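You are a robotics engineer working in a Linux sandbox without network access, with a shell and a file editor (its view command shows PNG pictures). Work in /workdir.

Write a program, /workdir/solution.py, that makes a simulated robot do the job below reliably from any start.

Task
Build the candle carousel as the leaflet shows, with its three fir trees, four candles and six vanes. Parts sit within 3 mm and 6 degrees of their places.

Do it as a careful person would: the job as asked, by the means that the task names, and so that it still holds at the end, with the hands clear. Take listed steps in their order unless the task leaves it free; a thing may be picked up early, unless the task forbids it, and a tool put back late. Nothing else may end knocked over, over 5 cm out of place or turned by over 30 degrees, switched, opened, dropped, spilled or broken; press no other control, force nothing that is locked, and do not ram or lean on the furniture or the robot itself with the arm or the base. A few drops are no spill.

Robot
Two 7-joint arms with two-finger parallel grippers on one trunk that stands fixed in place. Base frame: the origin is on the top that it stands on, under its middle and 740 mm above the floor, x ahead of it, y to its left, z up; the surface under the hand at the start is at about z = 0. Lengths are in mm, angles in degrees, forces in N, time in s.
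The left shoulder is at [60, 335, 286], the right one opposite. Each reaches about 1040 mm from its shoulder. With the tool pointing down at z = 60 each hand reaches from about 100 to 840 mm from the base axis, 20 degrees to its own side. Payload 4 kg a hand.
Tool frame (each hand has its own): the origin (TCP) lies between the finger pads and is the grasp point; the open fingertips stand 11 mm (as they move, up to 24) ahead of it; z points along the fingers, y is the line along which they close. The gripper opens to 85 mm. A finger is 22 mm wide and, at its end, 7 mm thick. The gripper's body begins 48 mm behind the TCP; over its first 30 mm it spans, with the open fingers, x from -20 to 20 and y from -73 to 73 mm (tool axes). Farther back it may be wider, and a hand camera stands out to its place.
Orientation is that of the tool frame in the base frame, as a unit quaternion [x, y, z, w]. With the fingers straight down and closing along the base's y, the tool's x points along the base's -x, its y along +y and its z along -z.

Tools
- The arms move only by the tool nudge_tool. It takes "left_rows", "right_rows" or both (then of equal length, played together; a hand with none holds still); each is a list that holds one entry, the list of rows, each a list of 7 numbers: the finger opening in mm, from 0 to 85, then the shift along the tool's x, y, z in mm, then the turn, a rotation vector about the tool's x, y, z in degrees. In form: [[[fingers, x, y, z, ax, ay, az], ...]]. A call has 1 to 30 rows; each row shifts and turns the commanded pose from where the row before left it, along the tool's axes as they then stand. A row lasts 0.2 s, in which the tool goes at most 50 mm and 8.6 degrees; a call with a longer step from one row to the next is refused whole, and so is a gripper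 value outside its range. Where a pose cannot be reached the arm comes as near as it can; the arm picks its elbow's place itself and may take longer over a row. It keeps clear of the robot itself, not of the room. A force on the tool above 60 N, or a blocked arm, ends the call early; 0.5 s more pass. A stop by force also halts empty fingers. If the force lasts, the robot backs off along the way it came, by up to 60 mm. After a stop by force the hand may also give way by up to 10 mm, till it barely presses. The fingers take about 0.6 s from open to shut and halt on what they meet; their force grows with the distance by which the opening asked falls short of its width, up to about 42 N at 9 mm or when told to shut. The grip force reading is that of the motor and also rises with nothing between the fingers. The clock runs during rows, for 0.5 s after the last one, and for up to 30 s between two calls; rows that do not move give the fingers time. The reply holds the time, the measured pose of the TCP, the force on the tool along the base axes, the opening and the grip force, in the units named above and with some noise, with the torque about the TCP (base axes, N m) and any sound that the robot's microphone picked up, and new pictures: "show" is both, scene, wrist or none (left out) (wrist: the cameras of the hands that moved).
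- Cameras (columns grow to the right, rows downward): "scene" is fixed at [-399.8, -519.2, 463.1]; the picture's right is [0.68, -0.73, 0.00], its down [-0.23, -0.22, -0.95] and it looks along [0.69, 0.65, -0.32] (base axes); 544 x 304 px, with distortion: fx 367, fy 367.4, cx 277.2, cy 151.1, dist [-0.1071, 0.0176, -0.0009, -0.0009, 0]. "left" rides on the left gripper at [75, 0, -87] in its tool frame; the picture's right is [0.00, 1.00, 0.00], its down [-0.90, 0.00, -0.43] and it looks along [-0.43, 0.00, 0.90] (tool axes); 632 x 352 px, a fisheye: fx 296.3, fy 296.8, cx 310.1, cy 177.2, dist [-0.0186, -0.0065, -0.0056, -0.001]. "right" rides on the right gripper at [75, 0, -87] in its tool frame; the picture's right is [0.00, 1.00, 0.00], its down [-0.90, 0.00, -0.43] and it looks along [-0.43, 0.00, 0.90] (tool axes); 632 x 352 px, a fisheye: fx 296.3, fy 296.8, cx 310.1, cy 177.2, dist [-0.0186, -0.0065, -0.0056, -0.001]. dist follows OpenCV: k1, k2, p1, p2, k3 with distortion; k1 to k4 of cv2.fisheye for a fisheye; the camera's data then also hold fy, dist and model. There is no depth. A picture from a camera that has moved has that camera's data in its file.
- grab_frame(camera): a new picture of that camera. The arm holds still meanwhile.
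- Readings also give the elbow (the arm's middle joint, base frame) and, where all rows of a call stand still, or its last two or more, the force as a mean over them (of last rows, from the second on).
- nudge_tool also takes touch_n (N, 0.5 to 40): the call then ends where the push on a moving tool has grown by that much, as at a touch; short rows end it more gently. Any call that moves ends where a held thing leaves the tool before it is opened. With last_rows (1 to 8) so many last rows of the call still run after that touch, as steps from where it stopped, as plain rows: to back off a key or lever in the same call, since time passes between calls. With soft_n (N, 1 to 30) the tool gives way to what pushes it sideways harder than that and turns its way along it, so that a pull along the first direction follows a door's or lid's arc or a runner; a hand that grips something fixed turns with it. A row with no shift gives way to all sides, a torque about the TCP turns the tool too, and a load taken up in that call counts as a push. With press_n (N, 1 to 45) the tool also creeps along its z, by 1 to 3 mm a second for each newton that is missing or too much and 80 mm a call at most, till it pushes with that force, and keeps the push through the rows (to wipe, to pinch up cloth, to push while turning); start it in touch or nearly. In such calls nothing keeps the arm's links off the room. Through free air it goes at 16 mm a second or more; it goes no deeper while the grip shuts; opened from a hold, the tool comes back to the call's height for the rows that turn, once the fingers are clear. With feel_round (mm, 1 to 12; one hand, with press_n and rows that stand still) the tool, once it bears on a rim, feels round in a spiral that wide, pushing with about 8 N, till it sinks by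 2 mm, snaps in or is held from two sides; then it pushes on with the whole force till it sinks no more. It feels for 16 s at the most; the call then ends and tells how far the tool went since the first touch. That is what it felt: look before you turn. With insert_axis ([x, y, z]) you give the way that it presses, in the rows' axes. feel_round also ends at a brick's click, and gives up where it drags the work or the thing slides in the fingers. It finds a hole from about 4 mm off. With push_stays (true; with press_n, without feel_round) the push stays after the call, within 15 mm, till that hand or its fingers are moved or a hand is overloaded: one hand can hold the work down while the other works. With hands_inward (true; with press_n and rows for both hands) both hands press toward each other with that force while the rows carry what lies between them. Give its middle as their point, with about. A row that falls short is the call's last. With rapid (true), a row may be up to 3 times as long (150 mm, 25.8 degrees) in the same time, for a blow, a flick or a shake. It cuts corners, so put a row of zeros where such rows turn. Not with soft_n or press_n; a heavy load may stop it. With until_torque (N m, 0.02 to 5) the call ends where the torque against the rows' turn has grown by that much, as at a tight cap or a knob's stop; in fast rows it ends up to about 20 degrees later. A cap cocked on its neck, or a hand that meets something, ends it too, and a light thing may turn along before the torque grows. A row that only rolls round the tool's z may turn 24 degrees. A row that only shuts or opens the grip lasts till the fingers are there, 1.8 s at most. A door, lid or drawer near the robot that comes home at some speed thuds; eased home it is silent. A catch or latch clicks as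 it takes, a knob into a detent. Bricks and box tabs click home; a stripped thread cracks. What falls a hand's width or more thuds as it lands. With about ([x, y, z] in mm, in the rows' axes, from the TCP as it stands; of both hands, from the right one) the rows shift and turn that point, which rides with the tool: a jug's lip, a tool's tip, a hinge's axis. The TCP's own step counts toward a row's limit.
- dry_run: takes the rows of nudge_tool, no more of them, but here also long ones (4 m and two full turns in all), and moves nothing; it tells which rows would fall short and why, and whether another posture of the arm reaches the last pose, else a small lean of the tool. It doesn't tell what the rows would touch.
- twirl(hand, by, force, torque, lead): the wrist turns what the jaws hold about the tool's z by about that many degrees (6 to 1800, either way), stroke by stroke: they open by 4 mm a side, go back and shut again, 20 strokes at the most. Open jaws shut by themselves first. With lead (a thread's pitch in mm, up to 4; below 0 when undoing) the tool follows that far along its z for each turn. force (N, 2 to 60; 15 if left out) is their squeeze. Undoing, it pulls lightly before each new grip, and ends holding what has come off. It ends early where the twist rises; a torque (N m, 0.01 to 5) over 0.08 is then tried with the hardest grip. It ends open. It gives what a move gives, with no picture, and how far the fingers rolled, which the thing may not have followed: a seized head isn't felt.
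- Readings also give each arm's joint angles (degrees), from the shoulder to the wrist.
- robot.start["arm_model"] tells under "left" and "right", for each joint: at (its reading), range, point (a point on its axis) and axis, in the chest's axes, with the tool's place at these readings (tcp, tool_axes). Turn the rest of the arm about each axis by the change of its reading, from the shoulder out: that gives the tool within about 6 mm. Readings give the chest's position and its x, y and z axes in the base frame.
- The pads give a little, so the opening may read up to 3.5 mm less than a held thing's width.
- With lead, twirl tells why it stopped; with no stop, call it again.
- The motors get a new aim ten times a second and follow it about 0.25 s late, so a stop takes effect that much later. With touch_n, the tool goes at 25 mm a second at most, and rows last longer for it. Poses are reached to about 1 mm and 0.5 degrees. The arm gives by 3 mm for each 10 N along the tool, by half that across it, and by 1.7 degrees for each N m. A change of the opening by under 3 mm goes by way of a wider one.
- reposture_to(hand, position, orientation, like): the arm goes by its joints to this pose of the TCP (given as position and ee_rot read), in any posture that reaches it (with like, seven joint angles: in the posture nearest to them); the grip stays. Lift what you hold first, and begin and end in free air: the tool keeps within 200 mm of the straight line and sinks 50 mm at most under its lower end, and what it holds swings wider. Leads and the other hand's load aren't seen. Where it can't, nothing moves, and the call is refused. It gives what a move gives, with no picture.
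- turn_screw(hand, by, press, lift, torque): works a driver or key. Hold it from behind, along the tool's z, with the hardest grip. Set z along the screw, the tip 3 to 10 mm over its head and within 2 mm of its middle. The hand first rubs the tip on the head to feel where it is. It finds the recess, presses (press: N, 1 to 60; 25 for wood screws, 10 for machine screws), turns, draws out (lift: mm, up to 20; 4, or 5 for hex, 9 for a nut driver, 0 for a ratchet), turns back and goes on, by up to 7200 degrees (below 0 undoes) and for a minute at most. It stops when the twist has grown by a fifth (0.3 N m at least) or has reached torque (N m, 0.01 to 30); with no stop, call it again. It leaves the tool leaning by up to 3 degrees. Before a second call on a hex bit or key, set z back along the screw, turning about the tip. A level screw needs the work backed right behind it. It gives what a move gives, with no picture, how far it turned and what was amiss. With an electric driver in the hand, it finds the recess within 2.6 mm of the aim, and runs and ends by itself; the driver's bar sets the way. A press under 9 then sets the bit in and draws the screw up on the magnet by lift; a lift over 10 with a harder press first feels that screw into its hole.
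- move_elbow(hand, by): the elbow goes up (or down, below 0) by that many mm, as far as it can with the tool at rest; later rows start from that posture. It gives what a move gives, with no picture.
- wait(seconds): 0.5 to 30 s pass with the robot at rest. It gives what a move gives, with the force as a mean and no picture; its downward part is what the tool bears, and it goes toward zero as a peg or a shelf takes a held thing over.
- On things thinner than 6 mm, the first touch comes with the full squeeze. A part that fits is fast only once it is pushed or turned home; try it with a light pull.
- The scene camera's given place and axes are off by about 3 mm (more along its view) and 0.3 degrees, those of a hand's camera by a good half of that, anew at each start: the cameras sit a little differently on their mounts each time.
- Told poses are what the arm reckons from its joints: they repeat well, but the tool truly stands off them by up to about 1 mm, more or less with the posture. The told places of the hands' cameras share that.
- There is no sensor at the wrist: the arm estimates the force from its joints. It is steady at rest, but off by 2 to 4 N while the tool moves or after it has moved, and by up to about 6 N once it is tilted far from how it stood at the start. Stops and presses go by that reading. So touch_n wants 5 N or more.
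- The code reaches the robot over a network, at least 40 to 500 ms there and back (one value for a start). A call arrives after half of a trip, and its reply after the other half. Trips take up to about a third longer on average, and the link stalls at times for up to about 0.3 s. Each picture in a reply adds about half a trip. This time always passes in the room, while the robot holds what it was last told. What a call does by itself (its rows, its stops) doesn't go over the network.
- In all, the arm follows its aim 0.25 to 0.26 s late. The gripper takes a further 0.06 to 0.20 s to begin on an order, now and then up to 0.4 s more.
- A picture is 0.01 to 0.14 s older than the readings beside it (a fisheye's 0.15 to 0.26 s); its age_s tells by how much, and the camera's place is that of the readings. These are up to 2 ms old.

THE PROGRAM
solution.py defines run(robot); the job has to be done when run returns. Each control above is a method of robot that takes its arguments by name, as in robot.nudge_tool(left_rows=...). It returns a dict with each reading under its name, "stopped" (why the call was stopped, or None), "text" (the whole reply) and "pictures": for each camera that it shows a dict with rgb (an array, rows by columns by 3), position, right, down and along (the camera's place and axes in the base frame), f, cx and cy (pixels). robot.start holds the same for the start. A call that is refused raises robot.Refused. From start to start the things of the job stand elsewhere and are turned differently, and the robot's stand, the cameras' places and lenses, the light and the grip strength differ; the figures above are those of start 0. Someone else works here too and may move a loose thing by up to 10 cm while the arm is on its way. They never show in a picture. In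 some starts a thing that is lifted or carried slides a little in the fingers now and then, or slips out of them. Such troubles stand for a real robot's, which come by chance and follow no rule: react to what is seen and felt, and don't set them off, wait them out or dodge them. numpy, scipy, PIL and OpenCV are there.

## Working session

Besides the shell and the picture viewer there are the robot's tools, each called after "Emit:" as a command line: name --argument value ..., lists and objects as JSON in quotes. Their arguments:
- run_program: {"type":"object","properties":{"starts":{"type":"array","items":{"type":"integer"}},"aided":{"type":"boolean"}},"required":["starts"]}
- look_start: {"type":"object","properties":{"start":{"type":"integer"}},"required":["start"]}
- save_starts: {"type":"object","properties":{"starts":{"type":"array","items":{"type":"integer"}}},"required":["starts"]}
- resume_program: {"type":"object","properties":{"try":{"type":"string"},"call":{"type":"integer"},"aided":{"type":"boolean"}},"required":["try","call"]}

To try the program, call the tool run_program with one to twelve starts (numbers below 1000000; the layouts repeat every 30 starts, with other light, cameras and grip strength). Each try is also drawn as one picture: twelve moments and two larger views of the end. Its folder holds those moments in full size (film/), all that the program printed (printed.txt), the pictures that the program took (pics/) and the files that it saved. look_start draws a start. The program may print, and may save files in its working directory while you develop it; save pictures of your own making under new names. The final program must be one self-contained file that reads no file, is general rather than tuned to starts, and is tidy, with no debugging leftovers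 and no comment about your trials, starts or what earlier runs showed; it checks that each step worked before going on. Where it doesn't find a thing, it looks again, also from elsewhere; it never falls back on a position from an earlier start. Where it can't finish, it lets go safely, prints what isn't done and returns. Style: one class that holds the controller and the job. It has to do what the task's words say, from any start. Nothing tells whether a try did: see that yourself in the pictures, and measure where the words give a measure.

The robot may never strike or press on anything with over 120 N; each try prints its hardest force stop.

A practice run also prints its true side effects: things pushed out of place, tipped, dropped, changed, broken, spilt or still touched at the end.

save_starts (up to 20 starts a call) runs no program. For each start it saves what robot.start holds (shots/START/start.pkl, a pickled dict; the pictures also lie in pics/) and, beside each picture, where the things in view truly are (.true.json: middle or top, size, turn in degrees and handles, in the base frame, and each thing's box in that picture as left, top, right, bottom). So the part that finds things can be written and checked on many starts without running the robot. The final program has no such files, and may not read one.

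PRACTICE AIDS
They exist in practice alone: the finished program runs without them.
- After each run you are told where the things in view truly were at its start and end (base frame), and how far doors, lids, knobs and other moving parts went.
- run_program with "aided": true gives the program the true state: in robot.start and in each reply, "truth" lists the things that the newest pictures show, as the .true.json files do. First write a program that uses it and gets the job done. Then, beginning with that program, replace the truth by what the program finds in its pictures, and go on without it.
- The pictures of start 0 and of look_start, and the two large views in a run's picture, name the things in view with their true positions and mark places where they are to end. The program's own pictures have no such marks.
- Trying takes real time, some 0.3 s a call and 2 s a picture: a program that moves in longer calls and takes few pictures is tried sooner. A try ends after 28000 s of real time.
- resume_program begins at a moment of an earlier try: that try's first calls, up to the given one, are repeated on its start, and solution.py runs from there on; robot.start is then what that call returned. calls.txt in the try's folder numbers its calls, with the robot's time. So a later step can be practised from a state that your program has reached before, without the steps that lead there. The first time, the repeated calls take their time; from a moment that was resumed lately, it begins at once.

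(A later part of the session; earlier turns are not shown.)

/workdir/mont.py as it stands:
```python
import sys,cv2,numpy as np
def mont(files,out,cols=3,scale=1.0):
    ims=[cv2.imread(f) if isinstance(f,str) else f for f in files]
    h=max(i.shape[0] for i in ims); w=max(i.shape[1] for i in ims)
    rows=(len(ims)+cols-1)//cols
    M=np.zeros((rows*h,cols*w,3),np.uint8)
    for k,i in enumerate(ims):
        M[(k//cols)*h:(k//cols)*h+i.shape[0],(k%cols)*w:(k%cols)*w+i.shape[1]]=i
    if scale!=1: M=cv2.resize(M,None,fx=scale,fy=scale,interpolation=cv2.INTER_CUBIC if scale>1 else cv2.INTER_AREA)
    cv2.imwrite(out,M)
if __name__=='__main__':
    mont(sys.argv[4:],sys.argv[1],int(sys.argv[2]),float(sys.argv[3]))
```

```bash
cd /workdir; python3 st.py 028 | grep -v '!!arm' | cut -c1-150 | awk '/^==/{n=0} {if(n++<22 || /END/)print}'; grep -A3 "^==" /tmp/mock_026.txt | grep -v "put 20 setdown 0" | cut -c1-120
```

```text
== 028_start1002
 found vane 0.25 [217.2 138.5 3.2] [-110.3 -5.1 -82. ]
  75 !! Setback: the candle rack is not to be seen
  124 !! Setback: the turntable is not to be seen
  173 !! Setback: the turntable is not to be seen
  222 !! Setback: the turntable is not to be seen
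  271 SEEK got 0.28 [ 467.3 -275.6 36.6] [ 83. 25. 180.] cpu 21
  276 locate turntable 0.01 [0. 0. 0.] [0. 0. 0.]
  276 !! Setback: the turntable is not where it should be
  760 !! Not done: 1 x turntable, 3 x tree, 4 x socket, 4 x candle, 1 x column, 1 x hub, 6 x vane not in place.
  END 1751 s sim, 1808 s real, 760 calls | in 0 meet 0 setd 0 ref 0
== 028_start1015
  434 grip vane 0.82 [-2.6  0.5 -1.8] [0.4 5.  0.2]
  701 !! inspected: least 0.54 socket, highest 1.3 tree vanes [182.2 182.6 182.8 182.8 182.7 181.6]
  703 !! The carousel is built.
  END 1524 s sim, 2029 s real, 703 calls | in 20 meet 10 setd 0 ref 0 candle@286:-2.6/9 vane@479:-0.5/9 vane@622:-0.6/9
== 028_start1021
  694 !! inspected: least 0.54 vane, highest 1.0 socket vanes [182. 181.7 182.1 182.3 181.6 183. ]
  696 !! The carousel is built.
  END 1391 s sim, 1884 s real, 696 calls | in 20 meet 12 setd 0 ref 0
== 028_start1033
  723 !! inspected: least 0.53 candle, highest 2.0 tree vanes [182.4 182.4 181.9 183. 181.3 183.1]
  725 !! The carousel is built.
  END 1664 s sim, 2209 s real, 725 calls | in 20 meet 12 setd 0 ref 0
== 028_start1047
  702 !! inspected: least 0.56 tree, highest 1.3 socket vanes [182.4 182. 181.7 182.1 182. 181.8]
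  705 !! The carousel is built.
  END 1306 s sim, 1706 s real, 705 calls | in 20 meet 12 setd 0 ref 0
== 028_start1058
  747 !! inspected: least 0.51 candle, highest 1.6 socket vanes [182.2 181.4 182.2 183.1 182.6 182.2]
  749 !! The carousel is built.
  END 1601 s sim, 2087 s real, 749 calls | in 20 meet 12 setd 0 ref 0
== 028_start1066
  177 locate socket 0.37 [0.8 0.4 0.4] [0. 0. 0.]
  651 !! inspected: least 0.54 tree, highest 1.6 socket vanes [182.2 182.2 182. 181.1 181.6 180.6]
  654 !! The carousel is built.
  END 1368 s sim, 1621 s real, 654 calls | in 20 meet 8 setd 0 ref 0
== 028_start1073
  201 locate socket 0.41 [-0.1 -0.5  0.4] [0. 0. 0.]
  718 !! inspected: least 0.53 turntable, highest 3.7 tree vanes [181.5 182.8 183.9 182.3 182.3 183. ]
  720 !! The carousel is built.
  END 1650 s sim, 2094 s real, 720 calls | in 20 meet 12 setd 0 ref 0 turntable@45:-2.7/4 tree@119:0.5/9 socket@151:0.4/9
== 028_start1089
  52 SEEK got 0.81 [ 464.9 -125.8 -0.1] [39.2 0. -0. ] cpu 32
  168 locate socket 0.34 [0.  0.2 0.6] [-0. -0. -0.]
  671 !! inspected: least 0.49 vane, highest 1.5 socket vanes [181.8 182.9 180. 181.3 182. 182.3]
  673 !! The carousel is built.
  END 1354 s sim, 1708 s real, 673 calls | in 20 meet 7 setd 0 ref 0
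== 028_start1094
  160 grip socket 0.92 [-0.3 -0.   4.4] [-0.2 -0.3 -0. ]
  520 grip vane 0.88 [-0.1 -0.1  0.2] [-5.2 -1.2 -0.2]
  552 grip vane 0.76 [-1.4 -0.   4.6] [ 0.1  0.1 -0.3]
  569 locate vane 0.00 [0. 0. 0.] [0. 0. 0.]
  569 !! Setback: the vane is not where it should be
  592 SEEK got 0.36 [546.7 19.4 30.7] [-177.9 -15. -99. ] cpu 29
  638 grip vane 0.86 [-12.   -0.2  10.5] [  0.5 -18.9  -0.3]
  651 locate vane 0.00 [0. 0. 0.] [0. 0. 0.]
  651 !! Setback: the vane is not where it should be
  674 SEEK got 0.85 [ 396.6 -177.2 28.8] [115.7 -0. 162.3] cpu 26
  862 !! inspected: least 0.55 vane, highest 3.8 socket vanes [182.5 182.4 183.4 182.4 182.7 181.2]
  864 !! The carousel is built.
  END 1774 s sim, 2340 s real, 864 calls | in 22 meet 14 setd 0 ref 0 vane@566:11.0/8 vane@648:-4.5/3
== 028_start1115
  194 locate socket 0.42 [-0.4  0.4  0.4] [ 0.  0. -0.]
  353 locate hub 0.89 [ 0.5 -1.1  0.1] [-0.   0.  -6.4]
  440 grip vane 0.79 [ 2.3 -0.4 -2.7] [-0.8 -0.2 -0.2]
  645 SEEK got 0.81 [474.1 -87.9 4. ] [157.1 -5.1 -82. ] cpu 17
  738 LAYDOWN
  769 SEEK got 0.67 [335.6 10.3 6. ] [111.9 -90. 166.6] cpu 10
  862 LAYDOWN
  893 SEEK got 0.85 [336.2 11.7 4.2] [-133.8 -5.1 -82. ] cpu 16
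  984 LAYDOWN
  1015 SEEK got 0.66 [333.3 8.6 5.8] [107.1 -90. 171.4] cpu 8
  1108 LAYDOWN
  1139 SEEK got 0.89 [331.6 14.4 3.4] [-132.7 9.7 -40.4] cpu 11
  1176 !! inspected: least 0.53 tree, highest 1.3 tree vanes [182.5 181.8 183. 182.1 182.7 182.7]
  1179 !! The carousel is built.
  END 2219 s sim, 2715 s real, 1179 calls | in 20 meet 37 setd 0 ref 0 vane@413:-0.0/9
== 028_start1127
  201 locate socket 0.44 [-0.3 -0.2  0.5] [ 0. -0. -0.]
  698 !! inspected: least 0.56 turntable, highest 2.5 tree vanes [182.2 184.1 184.9 183.7 182.4 181.9]
  700 !! The carousel is built.
  END 1502 s sim, 1899 s real, 700 calls | in 20 meet 10 setd 0 ref 0 vane@469:-1.5/9
      1 !! Setback: there is no free way for the left hand
      1 !! Setback: there is no free way for the left hand
== 12: put 0 setdown 0 meet 0 END 99 s sim, 1 s real, 36 calls
      1 !! Traceback (most recent call last):
== 16: put 19 setdown 0 meet 13 END 1052 s sim, 134 s real, 535 calls
      1 !! Traceback (most recent call last):
```

```bash
cd /workdir && grep -n look runs/028_start1002/log.txt | head -30 && cat runs/028_start1002/printed.txt | head -40; wc -l src/*.py
```

```text
12:  c11 look l
14:  c13 look l
20:  c19 look r
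23:  c22 look r
26:  c25 look r
28:  c27 look r
64:  c31 look r
70:  c37 look l
77:  c44 look r
80:  c47 look r
86:  c51 look r
89:  c54 look r
92:  c57 look r
95:  c60 look r
98:  c63 look r
104:  c69 look l
107:  c72 look l
110:  c75 look l
117:  c80 look r
123:  c86 look l
130:  c93 look r
133:  c96 look r
139:  c100 look r
142:  c103 look r
145:  c106 look r
148:  c109 look r
151:  c112 look r
157:  c118 look l
160:  c121 look l
163:  c124 look l
  205 src/a_geom.py
   62 src/b_parts.py
  117 src/c_vision.py
  105 src/d_view.py
  215 src/e_find.py
   73 src/f_room.py
  116 src/g_arm.py
  102 src/h_steps.py
  820 src/i_job.py
 1815 total
```

```bash
cd /workdir && cat src/d_view.py
```

```text
# ---------------------------------------------------------------- the hand cameras

MOUNT = shift(75, 0, -87) @ turn("y", -25.5) @ turn("z", 90)
PAD_EDGES = [((9.5, 42.5, 9.5), (-10.4, 42.5, 9.5)), ((-10.4, 42.5, 9.5), (-10.4, 42.5, -28)),
             ((9.5, 42.5, 9.5), (9.5, 50.5, 9.5)), ((9.5, 45.3, 9.5), (9.5, 45.3, -28))]


def finger(gap):
    """How far the fingertips stand ahead of the TCP, and the (y, z) of a finger's three outer joints."""
    swing = np.arcsin((gap / 2 - 5.5) / 57.5)
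    tip = 57.5 * np.cos(swing) - 33
    crank = np.radians(33.3) - swing
    return tip, np.array([(gap / 2 + 7.7, tip - 44.5), (gap / 2 + 25.7, tip - 51),
                          (30.6 + 31.7 * np.cos(crank), -83.5 + 31.7 * np.sin(crank))])


def fill(view, mask, clouds, corner=(0, 0), value=1):
    """Paints the outline of each cloud of points into the mask."""
    for cloud in clouds:
        pixels = np.round((project(view, cloud) - corner) * 8).astype(np.int32)
        cv2.fillConvexPoly(mask, cv2.convexHull(pixels), value, cv2.LINE_8, 3)
    return mask


def beside_fingers(view, gap):
    """The part of a hand camera's picture that the lens lights and the hand does not hide."""
    height, width = view.image.shape[:2]
    usable = cv2.circle(np.zeros((height, width), np.uint8), (width // 2, height // 2), int(0.475 * width), 1, -1)
    usable[:3] = usable[-20:] = 0
    tip, (inner, outer, crank) = finger(gap)
    half = gap / 2
    pieces = [(11, [(half - 0.5, tip + 0.5), (half + 9, tip + 0.5), (half + 13, tip - 10), (half + 14, tip - 38),
                    (half - 0.5, tip - 38)]),
              (14, [(half + 8, tip - 36), (half + 15, tip - 37), outer + (5, 4), crank + (7, 0), (half, -70)]),
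              (20.5, [inner + (-6, 4), inner + (0, 7), inner + (7, 2), (25, -75), (7, -72)])]
    return fill(view, usable, [carry(view.tool, [(x, side * y, z) for x in (-wide, 0, wide) for y, z in outline])
                               for wide, outline in pieces for side in (1, -1)], value=0)


def colours(image, usable):
    """Sorts the pixels by material. The grey table, the least warm of the large areas, serves as white.

    Where the picture is too bright to tell pale wood from brass, a pixel counts for both.
    """
    level = np.log(cv2.GaussianBlur(image, (0, 0), 0.8) + 4)
    tint = level[..., :2] - level[..., 1:]
    greyish = (usable > 0) & (np.abs(tint).max(2) < 0.25) & (level[..., 1] > np.log(45))
    white, bright = np.zeros(2, np.float32), np.median(level)
    if greyish.sum() > 500:
        tints, levels = tint[greyish][::7], level[..., 1][greyish][::7]
        near = tints.sum(1) <= np.percentile(tints.sum(1), 30)
        for _ in range(3):
            white, bright = np.median(tints[near], 0), np.median(levels[near])
            near = length(tints - white) <= max(0.04, length(tints - white).min())
    red, yellow = np.moveaxis(tint - white, 2, 0)
    shade = level[..., 1] - bright
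    grey = np.hypot(red, yellow) < 0.08 - 0.16 * np.minimum(shade, 0)
    glint = (image[..., 1] > 240) & (cv2.morphologyEx(shade, cv2.MORPH_TOPHAT, np.ones((25, 25))) > 0.17)

    def with_fringe(patch):
        return (cv2.blur(patch.astype(np.float32), (3, 3)) > 0.25) & ~grey | patch & (shade > 0)

    rules = {GREEN: with_fringe((red < -0.25) & (yellow > 0.1)),
             RED: with_fringe(red > 0.25 + 0.7 * np.maximum(yellow, 0) - 0.15 * np.minimum(shade, -0.3)),
             BRASS | PALE: (image[..., 0] > 247) & (yellow > 0.09) & (yellow < 0.45) & (red < 0.6 * yellow),
             BRASS: with_fringe((yellow > 0.16) & (yellow > 0.08 + 1.85 * red)
                                | (glint | (shade > 0.35) & (yellow > 0.05)) & (red < 0.05)),
             PALE: (yellow > 0.16) & (yellow > 0.98 * red) & (shade > -1.5),
             DARK: (red > 0.04 - 0.12 * shade) & (shade < -0.15) | (shade < -1.6),
             TABLE: grey}
    return np.select(list(rules.values()), list(rules), OTHER).astype(np.uint8), red + 0.1 * shade


def make_view(picture, position, gap, offset, balls=np.zeros((0, 4))):
    """A hand camera's picture with all that is needed to measure in it, taken with the TCP at this position.

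    The offset corrects the camera's mount, and the balls cover what else of the robot may be in sight.
    """
    left, _, right = np.linalg.svd(np.array([picture["right"], picture["down"], picture["along"]], float).T)
    tool = frame(left @ right @ MOUNT[:3, :3].T, position)
    view = Record(image=np.asarray(picture["rgb"], np.float32), tool=tool, axes=left @ right,
                  eye=carry(tool, MOUNT[:3, 3] + offset), centre=np.array([picture["cx"], picture["cy"]]) - 0.5,
                  focal=np.array([picture["f"], picture["fy"]]), dist=picture["dist"])
    view.usable = beside_fingers(view, gap)
    for ball in balls:
        ray = unit(ball[:3] - view.eye)
        if between(ray, view.axes[:, 2]) < 75:
            rim = unit(np.cross(spokes(12) @ view.axes.T, ray))
            fill(view, view.usable, [ball[:3] + (ball[3] + 2) * rim], value=0)
    view.colours, view.warmth = colours(view.image, view.usable)
    return view


def mount_offset(picture):
    """How far a hand camera sits from its told place, from where its picture shows the open pads."""
    edges = np.vstack([edge_line(*np.multiply(ends, (1, side, 1)), -UP, -UP, spacing)
                       for ends, spacing in zip(PAD_EDGES, (1.4, 1.6, 0.8, 3.1)) for side in (1, -1)])
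    pads = Record(solids=[], edges=edges, is_hole=np.ones(len(edges), bool), middle=np.zeros(3), radius=0)
    view = make_view(picture, np.zeros(3), 85, np.zeros(3))
    view.eye, view.axes, view.usable = MOUNT[:3, 3], MOUNT[:3, :3], np.ones_like(view.usable)
    fits = [fit([view], pads, shift(*start), (3, 3, 3, 0, 0, 0), reaches=(12, 8, 5, 3, 2, 2))
            for start in [(0, 0, 0), *product((-2, 2), (-1.5, 1.5), (-2, 2))]]
    return -best_fit(fits)[0][:3, 3]
```

```bash
cd /workdir && sed -n 1,70p runs/028_start1002/log.txt | cut -c1-200; cat vw.py; ls runs/028_start1002
```

```text
offsets {'left': array([ 1.5,  0.7, -3.1]), 'right': array([ 0.5,  0.2, -2. ])}
  c1 1s l gl  [537.2  78.4 385. ] err [ 0.2 -0.2 -0.2] F [-0.2 -0.3 -0.8] gap 85.3  
  c2 3s r gl  [ 464.  -353.9  385. ] err [0.2 0.2 0.9] F [ 0.2  1.  -0.9] gap 85.3  
  c3 6s r rep  [ 498.8 -375.7  450.5] err [ 0.1  0.1 -0.1] F [0.1 0.6 0. ] gap 85.3  
  c4 10s r rep  [ 519.1 -373.   571.7] err [ 0.  -0.3 -0.1] F [ 0.2  0.4 -1.2] gap 85.3  
  c5 13s r rep  [ 484.4 -330.   732.3] err [0.1 0.1 0. ] F [-0.9  0.4  2.4] gap 85.3  
  c6 17s l rep  [515.9 123.3 393.7] err [ 0.2  0.3 -0.3] F [-1.7 -2.4  1.3] gap 85.3  
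  c7 20s l rep  [486.8 173.3 404.9] err [0.4 0.  0.6] F [-1.4  0.2  1.4] gap 85.3  
  c8 24s l rep  [453.1 225.7 414.2] err [0.4 0.2 0. ] F [-2.8 -0.7  3.6] gap 85.3  
  c9 27s l rep  [414.2 278.6 419.8] err [-0.1 -0.2 -0. ] F [-0.9 -0.6  1.8] gap 85.3  
  c10 31s l rep  [370. 330. 420.] err [-0.1 -0.2  0.3] F [-0.3 -1.7  1.6] gap 85.3  
  c11 look l
  c12 34s l rep  [370. 160. 420.] err [-0.5  0.4  0.4] F [1.  0.7 4. ] gap 85.3  
  c13 look l
  c14 38s l rep  [440.8 192.4 477.9] err [-0.1  0.3  0.4] F [0.1 0.5 0.9] gap 85.3  
  c15 41s l rep  [490.2 251.2 586. ] err [ 0.  -0.2 -0.1] F [-1.2  0.2  1.5] gap 85.3  
  c16 44s l rep  [484.4 330.  732.3] err [ 0.  -0.1  0.2] F [-3.4 -1.6 -0.5] gap 85.3  
  c17 46s r rep  [ 486.5 -154.1  559.6] err [-0.1  0.1  0.1] F [1.1 0.5 1.6] gap 85.3  
  c18 49s r rep  [370. -10. 420.] err [-0.2  0.3 -0.7] F [1.5 0.6 1.9] gap 85.3  
  c19 look r
  c20 51s r rep  [ 381.8 -102.   419.1] err [-0.7 -0.  -0.1] F [-1.   2.2  0. ] gap 85.3  
  c21 53s r rep  [ 370. -180.  420.] err [ 0.  -0.3  0.1] F [0.4 2.3 1. ] gap 85.3  
  c22 look r
  c23 56s r rep  [ 380.6 -266.7  418.4] err [-0.1 -0.3 -0.4] F [-0.7  2.7  2.2] gap 85.3  
  c24 58s r rep  [ 370. -350.  420.] err [ 0.2 -0.6 -0.4] F [0.2 2.1 0.2] gap 85.3  
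  c25 look r
  c26 61s r rep  [ 370. -520.  420.] err [ 0.6 -0.4 -0.2] F [0.1 2.7 0.3] gap 85.3  
  c27 look r
walls 752.0 537.0
 found leaflet 0.63 [547.6 -55.2   0. ] [-0.1  0.   0. ]
 found yellow cap 0.61 [ 392.3 -543.8   -0. ] [ 0.3  0.  -0. ]
 found green cap 0.61 [ 392.3 -543.8   -0. ] [ 0.3  0.  -0. ]
 found blue cap 0.61 [ 392.3 -543.8   -0. ] [ 0.3  0.  -0. ]
 found red cap 0.61 [ 392.3 -543.8   -0. ] [ 0.3  0.  -0. ]
 found thin mould 0.61 [ 392.3 -543.8   -0. ] [ 0.3  0.  -0. ]
 found plug 0.61 [ 392.3 -543.8   -0. ] [ 0.3  0.  -0. ]
 found middle mould 0.61 [ 392.3 -543.8   -0. ] [ 0.3  0.  -0. ]
 found thick mould 0.61 [ 392.3 -543.8   -0. ] [ 0.3  0.  -0. ]
 found base 0.46 [396.8 -50.3  -0.4] [-6.9  0.  -0. ]
 found vane rack 0.47 [337.8 235.6  -1. ] [-0. -0.  0.]
 found hub 0.61 [494.8 160.9  -1.7] [29.2  0.  -0. ]
 found column 0.69 [704.6 245.3  -2.2] [-0. -0. -0.]
 found candle 0.49 [ 345.1 -326.3    8.1] [ 0.  0. -0.]
 found candle 0.47 [ 340.4 -375.3    8.2] [-0.  0.  0.]
 found candle 0.42 [ 354.2 -226.8    8.1] [0. 0. 0.]
 found candle 0.43 [ 349.7 -276.5    8.3] [0. 0. 0.]
 found tree 0.74 [ 605.8 -309.5   -0.9] [ 0. -0. -0.]
 found tree 0.64 [ 588.9 -424.4   -0.9] [ 0. -0. -0.]
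 found tree 0.57 [ 241.9 -350.4   -0.5] [ 0.  0. -0.]
 found socket 0.83 [ 429.1 -510.9   -0.7] [ 0. -0.  0.]
 found socket 0.82 [ 488.4 -392.    -0.7] [ 0. -0. -0.]
 found socket 0.72 [ 128.3 -167.3   -0.7] [-0.  0.  0.]
 found socket 0.70 [ 474.6 -443.8   -0.7] [0. 0. 0.]
 found vane 0.71 [507.6 290.    2.8] [ 51.1  -5.1 -82. ]
 found vane 0.71 [259.7 341.1   3.3] [147.6  -5.1 -82. ]
 found vane 0.67 [406.  259.2  15.2] [90.4  3.  -0. ]
 found vane 0.53 [406.3 211.9  14.6] [-90.5   3.    0. ]
 found vane 0.46 [ 98.4 237.4   3.1] [-12.8  -5.1 -82. ]
 found vane 0.25 [217.2 138.5   3.2] [-110.3   -5.1  -82. ]
SEEK candle rack [350. -67.   0.] [0. 0. 0.]
  c28 88s r rep  [ 453.4 -402.3  379.4] err [ 0.   0.1 -0.2] F [-0.3  1.5  0.6] gap 85.3  
  c29 89s r rep  [ 485.6 -256.1  342.9] err [ 0.1  0.2 -0.2] F [-0.6  1.2  0.3] gap 85.3  
  c30 91s r rep  [ 460. -107.  310.] err [-0.5  0.4 -0.1] F [ 0.3 -0.1 -0.1] gap 85.3  
  c31 look r
  c32 95s r rep  [ 532.2 -212.3  499.5] err [ 0.4 -0.5  0.4] F [-2.2  1.3 -0.7] gap 85.3  
  c33 98s r rep  [ 484.4 -330.   732.3] err [-0.8 -0.2  0.3] F [-1.3 -0.3  0.9] gap 85.3  
  c34 102s l rep  [520.6 194.2 563.8] err [ 0.  -0.2 -0.4] F [-0.9  0.9  2. ] gap 85.3  
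  c35 105s l rep  [461.1  73.  416.9] err [-0.5 -0.3 -0.2] F [ 0.  -1.4  3. ] gap 85.3  
  c36 108s l rep  [350.   3. 310.] err [ 0.3  0.  -0.5] F [-2.3 -0.5  1.7] gap 85.3  
  c37 look l
import pickle,glob,sys
for _f in sorted(glob.glob('/workdir/src/[a-z]_*.py')): exec(open(_f).read())
from mont import mont
np.set_printoptions(suppress=True,linewidth=200,precision=2)
KD={k.name:k for k in KINDS+[LEAFLET]+NEXT_KIT}
PAL=np.array([(170,170,170),(0,200,0),(0,0,255),(0,255,255),(90,160,230),(40,50,100),(255,120,0)],np.uint8)
_p=np.zeros((128,3),np.uint8);_p[1<<np.arange(7)]=PAL;_p[24]=(255,0,255);PAL=_p
def P(T): return '%s %s' % (T[:3, 3].round(1), Rotation.from_matrix(T[:3, :3]).as_euler('ZYX', degrees=True).round(1))
@lru_cache(None)
def recs(run):
    f=open(glob.glob('/workdir/runs/%s/views.pkl'%run.replace(':','_start'))[0],'rb');R={}
    while True:
        try: d=pickle.load(f);R[d['call']]=d
        except Exception: return R
def get(run,c):
    v=Record(**recs(run)[c]);im=cv2.imdecode(v.png,-1);v.image=im[...,:3].astype(np.float32);v.usable=im[...,3].copy();v.colours,v.warmth=colours(v.image,v.usable)
    v.things=[Record(kind=KD[n],pose=p,seat=s) for n,p,s in v.things];return v
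def pic(v,items=None,lab=False,z=1,box=None,g=.6):
    im=(PAL[v.colours]*np.where(v.usable>0,1,.4)[...,None]).astype(np.uint8) if lab else (255*(v.image[...,::-1]/255)**g).astype(np.uint8)
    if items is None: items=solids_of(v.things)
    x0,y0,x1,y1=box or (0,0,im.shape[1],im.shape[0]);im=cv2.resize(im[y0:y1,x0:x1],None,fx=z,fy=z,interpolation=cv2.INTER_CUBIC)
    for m,T in items:
        c,o=visible_edges(v,m,T,[i for i in items if i[1] is not T])
        for q in project(v,carry(T,m.edges[c[o],:3])): cv2.circle(im,tuple(int(round(a*8)) for a in((q-(x0,y0)+.5)*z-.5)),6 if z>1.5 else 2,(0,255,0),-1,cv2.LINE_AA,3)
    cv2.putText(im,str(v.call),(3,14),0,.5,(255,255,255));return im
if __name__=='__main__':
    ims=[];mode='';
    for a in sys.argv[1:]:
        if ':' in a: run=a
        elif a[0]=='-': mode=a
        else: ims.append(pic(get(run,int(a)),[] if 'r' in mode or 'l' in mode else None,'l' in mode,*((2,(158,110,474,286)) if 'z' in mode else ())))
    mont(ims,'/workdir/v/a.png',min(3,len(ims)))
def world(v):
    c=Carousel.__new__(Carousel);c.set_walls(*v.walls);c.things=v.things;c.held=dict.fromkeys(SIDES);return c
calls.txt
film
film.png
log.txt
pics
printed.txt
solution.py
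views.pkl
```

```bash
cd /workdir && cat src/b_parts.py src/c_vision.py src/e_find.py
```

```text
# ---------------------------------------------------------------- the kit
# A part's origin is the middle of the end that goes in first; its z points up when it is in place.

TABLE, GREEN, RED, BRASS, PALE, DARK, OTHER = (1 << bit for bit in range(7))
BLADE = shift(z=21.5) @ turn("x", 35.5)
BLADE_EDGE = [(38, 6.6), (93, 20), (98, 17), (104, 5)]
BASE_HOLES = [shift(*spoke * 92 + UP * 28) for spoke in spokes(4, 45)]
TURNTABLE_HOLES = [shift(*spoke * 43 + UP * 12) for spoke in spokes(3)]
HUB_HOLES = [turn("z", angle) @ shift(28, 0, 22) for angle in range(0, 360, 60)]
VANE_STANDS = [turn("z", angle) @ shift(24, y, 30) for angle in (-90, 90) for y in (-68, 0, 68)]

SHAPES = {
    "base": shape(turned((115, 3), (115, 28), sides=64) + turned((16, 28), (16, 32.5))
                  + turned((2.8, 32.5), (2.8, 221.5), (1.2, 224), sides=16),
                  [round_hole(hole, 10.5) for hole in BASE_HOLES]),
    "turntable": shape(turned((62, 0), (62, 12), sides=64) + turned((14, 12), (14, 34)),
                       [round_hole(hole, 10.5) for hole in TURNTABLE_HOLES] + [round_hole(shift(z=34), 3.2)]),
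    "tree": shape(turned((9.7, 0), (9.7, 16), (16, 16), (16, 24), (11.5, 32), (13, 32), (13, 40), (8.8, 51),
                         (8.8, 60), (1, 69))),
    "socket": shape(turned((9.7, 0), (9.7, 20), (15, 20), (15, 30)), [round_hole(shift(z=30), 8.7)]),
    "candle": shape(turned((6.9, 0), (6.9, 65), (6.3, 67.1), (4.4, 68.8), (0.8, 70), sides=24)),
    "column": shape(turned((15.8, 0), (15.8, 9), (9.4, 9), (9.4, 30), (10.8, 50), (10.8, 60), (9.4, 80), (9.4, 101),
                           (15.8, 101), (15.8, 110)), [round_hole(shift(z=110), 5.3)]),
    "hub": shape(turned((38.8, 0), (38.8, 22), sides=64) + turned((11, 22), (11, 40), (9, 42)),
                 [square_hole(hole, 8.3) for hole in HUB_HOLES] + [round_hole(shift(z=42), 3.3)]),
    "vane": shape([block((-4, 4), (-4, 4), (0, 15.5)), block((-6, 38), (-6, 6), (15.5, 27.5)),
                   prism([(x, -y) for x, y in BLADE_EDGE] + BLADE_EDGE[::-1], -1.5, 1.5, BLADE)]),
    "candle rack": shape([block((-98, 98), (-22, 22), (0, 26), spacing=5)]),
    "vane rack": shape([block((-88, 88), (-38, 38), (0, 30), spacing=5)],
                       [square_hole(hole, 9) for hole in VANE_STANDS]),
    "leaflet": shape([prism([(0, 0), (182, 0), (148, 265)], -210, 210, turn("x", 90), spacing=12)]),
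}


def kind(name, count, colour, symmetry, usual, fallen=()):
    """The ways to rest, as delivered and after a fall, are given as (roll, pitch, height of the lowest point)."""
    model = SHAPES[name]

    def resting(roll, pitch, height):
        pose = turn("y", pitch) @ turn("x", roll)
        return shift(z=height - carry(pose, model.cloud)[:, 2].min()) @ pose

    return Record(name=name, model=model, count=count, colour=colour, symmetry=symmetry,
                  usual=[resting(*way) for way in usual], fallen=[resting(*way) for way in fallen])


STANDING = (0, 0, 0)
LEAFLET = kind("leaflet", 1, OTHER, 360, [STANDING])
BASE = kind("base", 1, DARK, 90, [(0, 0, 3)])
VANE_RACK = kind("vane rack", 1, DARK, 180, [STANDING])
CANDLE_RACK = kind("candle rack", 1, PALE, 180, [STANDING])
TURNTABLE = kind("turntable", 1, PALE, 120, [STANDING], [(0, 18, 0), (0, 155, 0), (0, 180, 0)])
HUB = kind("hub", 1, DARK, 60, [STANDING], [(0, 25, 0), (0, 90, 0), (0, 146, 0)])
COLUMN = kind("column", 1, RED, 0, [STANDING], [(0, 90, 0)])
CANDLE = kind("candle", 4, RED, 0, [(0, 0, 8)], [STANDING, (0, 90, 0), (0, 65, 0)])
TREE = kind("tree", 3, GREEN, 0, [STANDING], [(0, 101, 0)])
SOCKET = kind("socket", 4, BRASS, 0, [STANDING], [(0, 75, 0), (0, 180, 0)])
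VANE = kind("vane", 6, PALE, 360, [(-82, -5.1, 0), (0, 3, 15)],
            [(162.3, 0, 0), (124.2, 0, 0), (-48, 7.4, 0), (-40.4, 9.7, 0), (0, -90, 0)])
KINDS = [BASE, VANE_RACK, CANDLE_RACK, TURNTABLE, HUB, COLUMN, CANDLE, TREE, SOCKET, VANE]


# ---------------------------------------------------------------- pictures


def lens(view, angle):
    square = angle * angle
    return 1 + square * (view.dist[0] + square * (view.dist[1] + square * (view.dist[2] + square * view.dist[3])))


def project(view, points):
    local = (points - view.eye) @ view.axes
    aside = np.maximum(np.hypot(local[..., 0], local[..., 1]), 1e-9)
    angle = np.arctan2(aside, local[..., 2])
    return view.centre + view.focal * local[..., :2] * (angle * lens(view, np.minimum(angle, 1.25)) / aside)[..., None]


def sample(image, pixels, smooth=True):
    pixels = np.asarray(pixels, np.float32)
    count = pixels.size // 2
    rows = np.resize(pixels, (count // 256 + 1, 256, 2))
    values = cv2.remap(image, rows, None, cv2.INTER_LINEAR if smooth else cv2.INTER_NEAREST)
    return values.reshape(-1, *image.shape[2:])[:count].reshape(pixels.shape[:-1] + image.shape[2:])


def hidden(view, points, model, pose, margin):
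    """Which points the model, grown by the margin, hides from the camera."""
    back = inverse(pose)
    eye = carry(back, view.eye)
    rays = carry(back, points) - eye
    covered = np.zeros(len(points), bool)
    near = length(np.cross(unit(rays), model.middle - eye)) < model.radius + margin
    if near.any():
        for solid in model.solids:
            rate = rays[near] @ solid.normals.T + 1e-12
            reach = (solid.offsets + margin - solid.normals @ eye) / rate
            covered[near] |= np.where(rate < 0, reach, 0).max(1) < np.minimum(np.where(rate > 0, reach, 1).min(1), 1)
    return covered


def in_sight(view, points, others):
    """Which points lie in the usable part of the view, with none of the other models in front."""
    shown = sample(view.usable, project(view, points), False) > 0
    for model, pose in others:
        shown[shown] = ~hidden(view, points[shown], model, pose, -0.15)
    return shown


def visible_edges(view, model, pose, others):
    """The numbers of the model's edge points that the view shows, and which of them lie on a rim or outline."""
    edges = model.edges
    toward = carry(inverse(pose), view.eye) - edges[:, :3]
    first, second = (toward * edges[:, 6:9]).sum(1) > 0, (toward * edges[:, 9:]).sum(1) > 0
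    sharp = model.is_hole | ((edges[:, 6:9] * edges[:, 9:]).sum(1) < 0.5)
    chosen = np.flatnonzero((first != second) | (first & sharp))
    chosen = chosen[in_sight(view, carry(pose, edges[chosen, :3]), [(model, pose), *others])]
    return chosen, (model.is_hole | (first != second))[chosen]


def find_edges(view, points, directions, reach):
    """Looks across each edge, up to reach pixels to either side: the normals, offsets and contrasts found."""
    pixels = project(view, points)
    along = unit(project(view, points + 0.1 * directions) - pixels)
    across = along[:, ::-1] * (1, -1)
    steps = np.arange(-2 * reach - 3, 2 * reach + 4) / 2
    line = pixels[:, None] + steps[:, None] * across[:, None]
    colours = sum(sample(view.image, line + k * along[:, None]) for k in (-1, 0, 1)) / 3
    slope = length(ndimage.gaussian_filter1d(colours, 1.3, axis=1, order=1, mode="nearest"))
    left, middle, right = slope[:, 2:-4], slope[:, 3:-3], slope[:, 4:-2]
    merit = np.where((middle >= left) & (middle > right), middle, 0) * np.exp(-(steps[3:-3] / reach) ** 2)
    best = np.arange(len(points)), merit.argmax(1)
    between_steps = (right - left)[best] / np.maximum(2 * (2 * middle - left - right)[best], 1e-6)
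    brightness = colours[:, 3:-3].mean(2)[best]
    contrast = np.where(merit[best] > 0, middle[best], 0) / (0.6 + 0.022 * brightness)
    return across, steps[3:-3][best[1]] + np.clip(between_steps, -1, 1) / 2, contrast


def fit(views, model, pose, slack, others=(), axes=np.eye(3), reaches=(6, 4, 2, 2)):
    """Moves the model until its edges lie on those of the views.

    The slack tells how far it may well be off: three shifts along the given axes and three turns about them.
    Returns the pose and the share of its rims and outline that the views bear out.
    """
    slack = np.maximum(slack, 1e-3) * np.array([1, 1, 1, np.pi / 180, np.pi / 180, np.pi / 180])
    moved, support = np.zeros(6), 0.0
    for reach in reaches:
        middle = carry(pose, model.middle)
        found = []
        for view in views:
            chosen, outline = visible_edges(view, model, pose, others)
            if len(chosen) < 8:
                continue
            points = carry(pose, model.edges[chosen, :3])
            across, offsets, contrast = find_edges(view, points, model.edges[chosen, 3:6] @ pose[:3, :3].T, reach)
            pulls = ((project(view, points[:, None] + 0.1 * np.eye(3)) - project(view, points)[:, None])
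                     * across[:, None]).sum(2) * 10
            rates = np.hstack([pulls @ axes, np.cross(points - middle, pulls) @ axes])
            found.append((rates, offsets, contrast, outline))
        if not found:
            return pose, 0.0
        rates, offsets, contrast, outline = map(np.concatenate, zip(*found))
        trust = np.clip(contrast / 3, 0, 1) ** 2 * np.where(outline, 1.0, 0.5)
        step = np.zeros(6)
        for scale in (reach, reach / 2, reach / 4, reach / 4):
            weights = 2 * trust / (1 + ((offsets - rates @ step) / scale) ** 2) ** 2
            step = np.linalg.solve((rates.T * weights) @ rates + np.diag(slack ** -2),
                                   (rates.T * weights) @ offsets - moved / slack ** 2)
        moved += step
        spin = Rotation.from_rotvec(axes @ step[3:]).as_matrix()
        pose = frame(spin, middle + axes @ step[:3] - spin @ middle) @ pose
        agrees = (np.abs(offsets - rates @ step) < 0.9) & (contrast > 1)
        support = agrees[outline].sum() / max(outline.sum(), 12)
    return pose, support


def best_fit(fits):
    return max(fits, key=lambda result: result[1])


# ---------------------------------------------------------------- finding things

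LEVEL, LEANING = (6, 6, 0.7, 0, 0, 10), (6, 6, 6, 10, 10, 10)
LEAST_MERIT, FAIR_MERIT = 0.2, 0.35


def silhouette(view, model, pose):
    mask = np.zeros(view.usable.shape, np.uint8)
    if between(unit(carry(pose, model.middle) - view.eye), view.axes[:, 2]) > 75:
        return mask
    return fill(view, mask, [carry(pose, solid.corners) for solid in model.solids])


def new_thing(kind, pose, merit, seat=None):
    return Record(kind=kind, pose=pose, merit=merit, seat=seat, failures=[])


def floor_of(thing):
    """The height of what the thing rests on."""
    height = carry(thing.pose, thing.kind.model.cloud)[:, 2].min()
    return height if height > 2.5 else 0


def stands_in(thing, rack):
    foot = carry(inverse(rack.pose), thing.pose[:3, 3])
    return clearance(as_balls([foot], 0), rack.kind.model.solids[0]) < -3


def between_pads(tool, model, pose):
    pads = carry_balls(inverse(pose) @ tool, as_balls(grid((-7.5, 7.5), (0, 0), (-9, 21), 3), 0))
    return any(clearance(pads, solid) < 0 for solid in model.solids)


def solids_of(things):
    return [(thing.kind.model, thing.pose) for thing in things]


def unexplained(view, things):
    """The usable pixels, less those that show one of the things."""
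    free = view.usable > 0
    for thing in things:
        outline = cv2.dilate(silhouette(view, thing.kind.model, thing.pose), np.ones((5, 5), np.uint8))
        free &= (outline == 0) | (view.colours & thing.kind.colour == 0)
    return free


def likeness(views, frees, kind, pose):
    """From 0 to 1: how well the patches of the kind's colour match its outline at this pose."""
    coloured, areas = np.zeros(2), np.array([30.0, 10.0])
    for view, free in zip(views, frees):
        outline = silhouette(view, kind.model, pose)
        around = cv2.dilate(outline, np.ones((11, 11), np.uint8)) > cv2.dilate(outline, np.ones((5, 5), np.uint8))
        for number, region in enumerate((outline > 0, around)):
            coloured[number] += np.count_nonzero(view.colours[region & free] & kind.colour)
            areas[number] += 0.8 * np.count_nonzero(free[region]) + 0.2 * np.count_nonzero(view.usable[region])
    inside, outside = coloured / areas
    return inside * (1 - outside) ** 2


def colour_matches(views, kind, pose, others):
    """For each of the kind's inner points that is in sight at this pose: whether the view has its colour there."""
    points = carry(pose, kind.model.inner)
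    shown = [sample(view.colours, project(view, points), False)[in_sight(view, points, others)] for view in views]
    return np.concatenate(shown) & kind.colour > 0


def spin(pose, angle):
    return pose @ turn("z", angle)


def is_upright(pose):
    return pose[2, 2] > 0.98


def hole_turn(views, kind, pose, others, riders):
    """Turns a disc about its axis to where the pictures show the rims of its holes, and the parts that ride in them."""
    rims = kind.model.edges[kind.model.is_hole]
    angles = np.arange(-kind.symmetry / 2, kind.symmetry / 2, 120 / length(rims[:, :2]).max())
    merits = -np.abs(angles) / 5
    points = np.vstack([carry(spin(pose, angle), rims[:, :3]) for angle in angles])
    directions = np.vstack([rims[:, 3:6] @ spin(pose, angle)[:3, :3].T for angle in angles])
    for view in views:
        _, offsets, contrast = find_edges(view, points, directions, 3)
        evidence = np.minimum(contrast, 4) * np.exp(-offsets ** 2 / 4) - 1
        merits += (evidence * in_sight(view, points, others)).reshape(len(angles), -1).sum(1)
    for rider, (number, angle) in product(riders, enumerate(angles)):
        matches = colour_matches(views, rider.kind, spin(pose, angle) @ rider.seat.pose, [])
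        merits[number] += (matches - 0.5).sum()
    return spin(pose, angles[merits.argmax()])


def settle(views, kind, pose, others, slack, reach, riders=()):
    """Fits a thing that rests somewhere near this pose; returns the pose and the support of its edges."""
    reaches, starts = (reach, reach, 4, 2, 2), [pose]
    if is_upright(pose) and kind.symmetry < 180:
        pose, support = fit(views, kind.model, pose, (*slack[:5], 0), others, reaches=reaches)
        if not (kind.symmetry and slack[5]):
            return pose, support
        reaches, starts = (3, 2), [hole_turn(views, kind, pose, others, riders)]
    elif kind is CANDLE:
        starts.append(pose @ shift(*2 * kind.model.middle) @ turn("x", 180))
    return best_fit(fit(views, kind.model, start, slack, others, reaches=reaches) for start in starts)


def settle_loose(views, kind, pose, things):
    """Fits a thing that rests among these others; returns the pose and its merit."""
    pose, support = settle(views, kind, pose, solids_of(things), LEVEL, 12)
    return pose, support * likeness(views, [unexplained(view, things) for view in views], kind, pose)


def settle_seated(views, kind, pose, others, turns=True, riders=()):
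    """Fits a part of the carousel, with or without its turn about its axis; returns the pose and its merit."""
    pose, support = settle(views, kind, pose, others, (2, 2, 1, 0, 0, 3 * turns), 8, riders)
    matches = colour_matches(views, kind, pose, others)
    return pose, (support + (matches.sum() + 0.5) / (len(matches) + 1)) ** 2 / 4


def with_lean(views, kind, pose, others):
    """The pose, leaning if the pictures bear that out far better."""
    _, upright = fit(views, kind.model, pose, (2, 2, 2, 2, 2, 3), others)
    starts = [spin(pose, angle) @ turn("x", 20) @ turn("z", -angle) for angle in range(0, 360, 60)]
    leaning, support = best_fit(fit(views, kind.model, start, LEANING, others, reaches=(8, 6, 4, 2, 2))
                                for start in starts)
    return leaning if support > upright + 0.22 else pose


def first_guesses(views, frees, kind, rest, places, count):
    """The places and turns at which most of the kind's inner points fall on its colour, and few around it."""
    model = kind.model
    rest = shift(*-carry(rest, model.middle)[:2]) @ rest
    signs = [cv2.GaussianBlur(np.where(free, view.colours & kind.colour > 0, 0.25).astype(np.float32), (0, 0), 1.5)
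             for view, free in zip(views, frees)]
    middles = [project(view, places + carry(rest, model.middle)) for view in views]
    seen = np.array([sample(view.usable, pixels, False) for view, pixels in zip(views, middles)])
    weights = seen / np.array([length(places - view.eye) ** 2 for view in views])
    weights /= weights.sum(0) + 1e-12
    likely = sum(weight * sample(cv2.dilate(sign, np.ones((7, 7), np.uint8)), pixels)
                 for weight, sign, pixels in zip(weights, signs, middles)) > 0.5
    places, weights = places[likely], weights[:, likely]
    is_round = abs(rest[2, 2]) > 0.98 and kind.symmetry < 180
    poses = [turn("z", angle) @ rest for angle in ([0] if is_round else range(0, 360, 10))]
    outward = spokes(12) @ rest[:3, :3]
    probes = np.vstack([model.inner, model.cloud[(model.cloud @ outward.T).argmax(0)] + 9 * outward])
    worth = np.repeat([1 / len(model.inner), -0.6 / len(outward)], [len(model.inner), len(outward)])
    merits = np.zeros((len(places), len(poses)))
    for (view, sign, weight), (number, pose) in product(zip(views, signs, weights), enumerate(poses)):
        counts = weight > 0
        pixels = project(view, places[counts, None] + carry(pose, probes))
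        merits[counts, number] += weight[counts] * (sample(sign, pixels) @ worth)
    guesses = []
    while len(guesses) < count and merits.size and merits.max() > 0.3:
        place, number = np.unravel_index(merits.argmax(), merits.shape)
        guesses.append(shift(*places[place]) @ poses[number])
        alike = np.abs(wrap((np.arange(len(poses)) - number) * 10)) < 90
        merits[np.ix_(length(places - places[place]) < 0.5 * model.radius, alike)] = 0
    return guesses


def darkest_ring(views, places):
    """The place for the base at which it is darkest just inside its rim, and lightest just outside."""
    def dark(radius, height):
        ring = places[:, None] + spokes(36) * radius + UP * height
        return sum(sample((view.colours == DARK) * view.usable, project(view, ring), False).mean(1) for view in views)

    return places[np.argmax(dark(111, 28) - dark(123, 15))]


def buried(model, pose, things):
    """Whether the model would lie deeper in one of the things than any hole lets it."""
    for thing in things:
        points = carry(inverse(thing.pose) @ pose, model.inner)
        if any((points @ solid.normals.T < solid.offsets).all(1).mean() > 0.38 for solid in thing.kind.model.solids):
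            return True
    return False


def search(views, kind, rests, places, known, count, slack=LEVEL):
    """Finds up to so many things of a kind, apart from the known ones, that rest in these ways on these places."""
    frees = [unexplained(view, known) for view in views]
    guesses = [pose for rest in rests for pose in first_guesses(views, frees, kind, rest, places, 4 * count + 12)
               if not buried(kind.model, pose, known) and likeness(views, frees, kind, pose) > 0.25]
    fits = [settle(views, kind, pose, solids_of(known), slack, reach)
            for pose in guesses for reach in ((6, 12, 20) if kind.count == 1 else (6,))]
    candidates = [(pose, support) for pose, support in fits if carry(pose, kind.model.cloud)[:, 2].min() > -5]
    found = []
    while candidates and len(found) < count:
        merits = [support * likeness(views, frees, kind, pose) for pose, support in candidates]
        if max(merits) < LEAST_MERIT:
            break
        found.append(new_thing(kind, candidates.pop(np.argmax(merits))[0], max(merits)))
        frees = [free & unexplained(view, found[-1:]) for view, free in zip(views, frees)]
    return found


def on_top(places, things):
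    """Those of the places on the table that a wide thing covers, raised to its top."""
    tops = [places[:0]]
    for thing in things:
        body = thing.kind.model.solids[0]
        raised = places + UP * carry(thing.pose, body.corners)[:, 2].max()
        covered = (carry(inverse(thing.pose), raised - UP) @ body.normals.T < body.offsets).all(1)
        if np.ptp(body.corners[:, 1]) > 40:
            tops.append(raised[covered])
    return np.vstack(tops)


def search_fallen(views, kind, places, known):
    """The best thing of a kind that lies level on the table or on another thing, and the best that leans."""
    places, rests = np.vstack([places, on_top(places, known)]), kind.usual + kind.fallen
    level, leaning = (search(views, kind, rests, places, known, 1, slack) for slack in (LEVEL, LEANING))
    for thing in leaning:
        thing.merit *= 0.88 - min(between(thing.pose[2, :3], rest[2, :3]) for rest in rests) / 150
    return level + leaning
```

```bash
cd /workdir && python3 vw.py 028:1002 -r 11 22 25 -l 11 22 25
```

```text
(no output)
```

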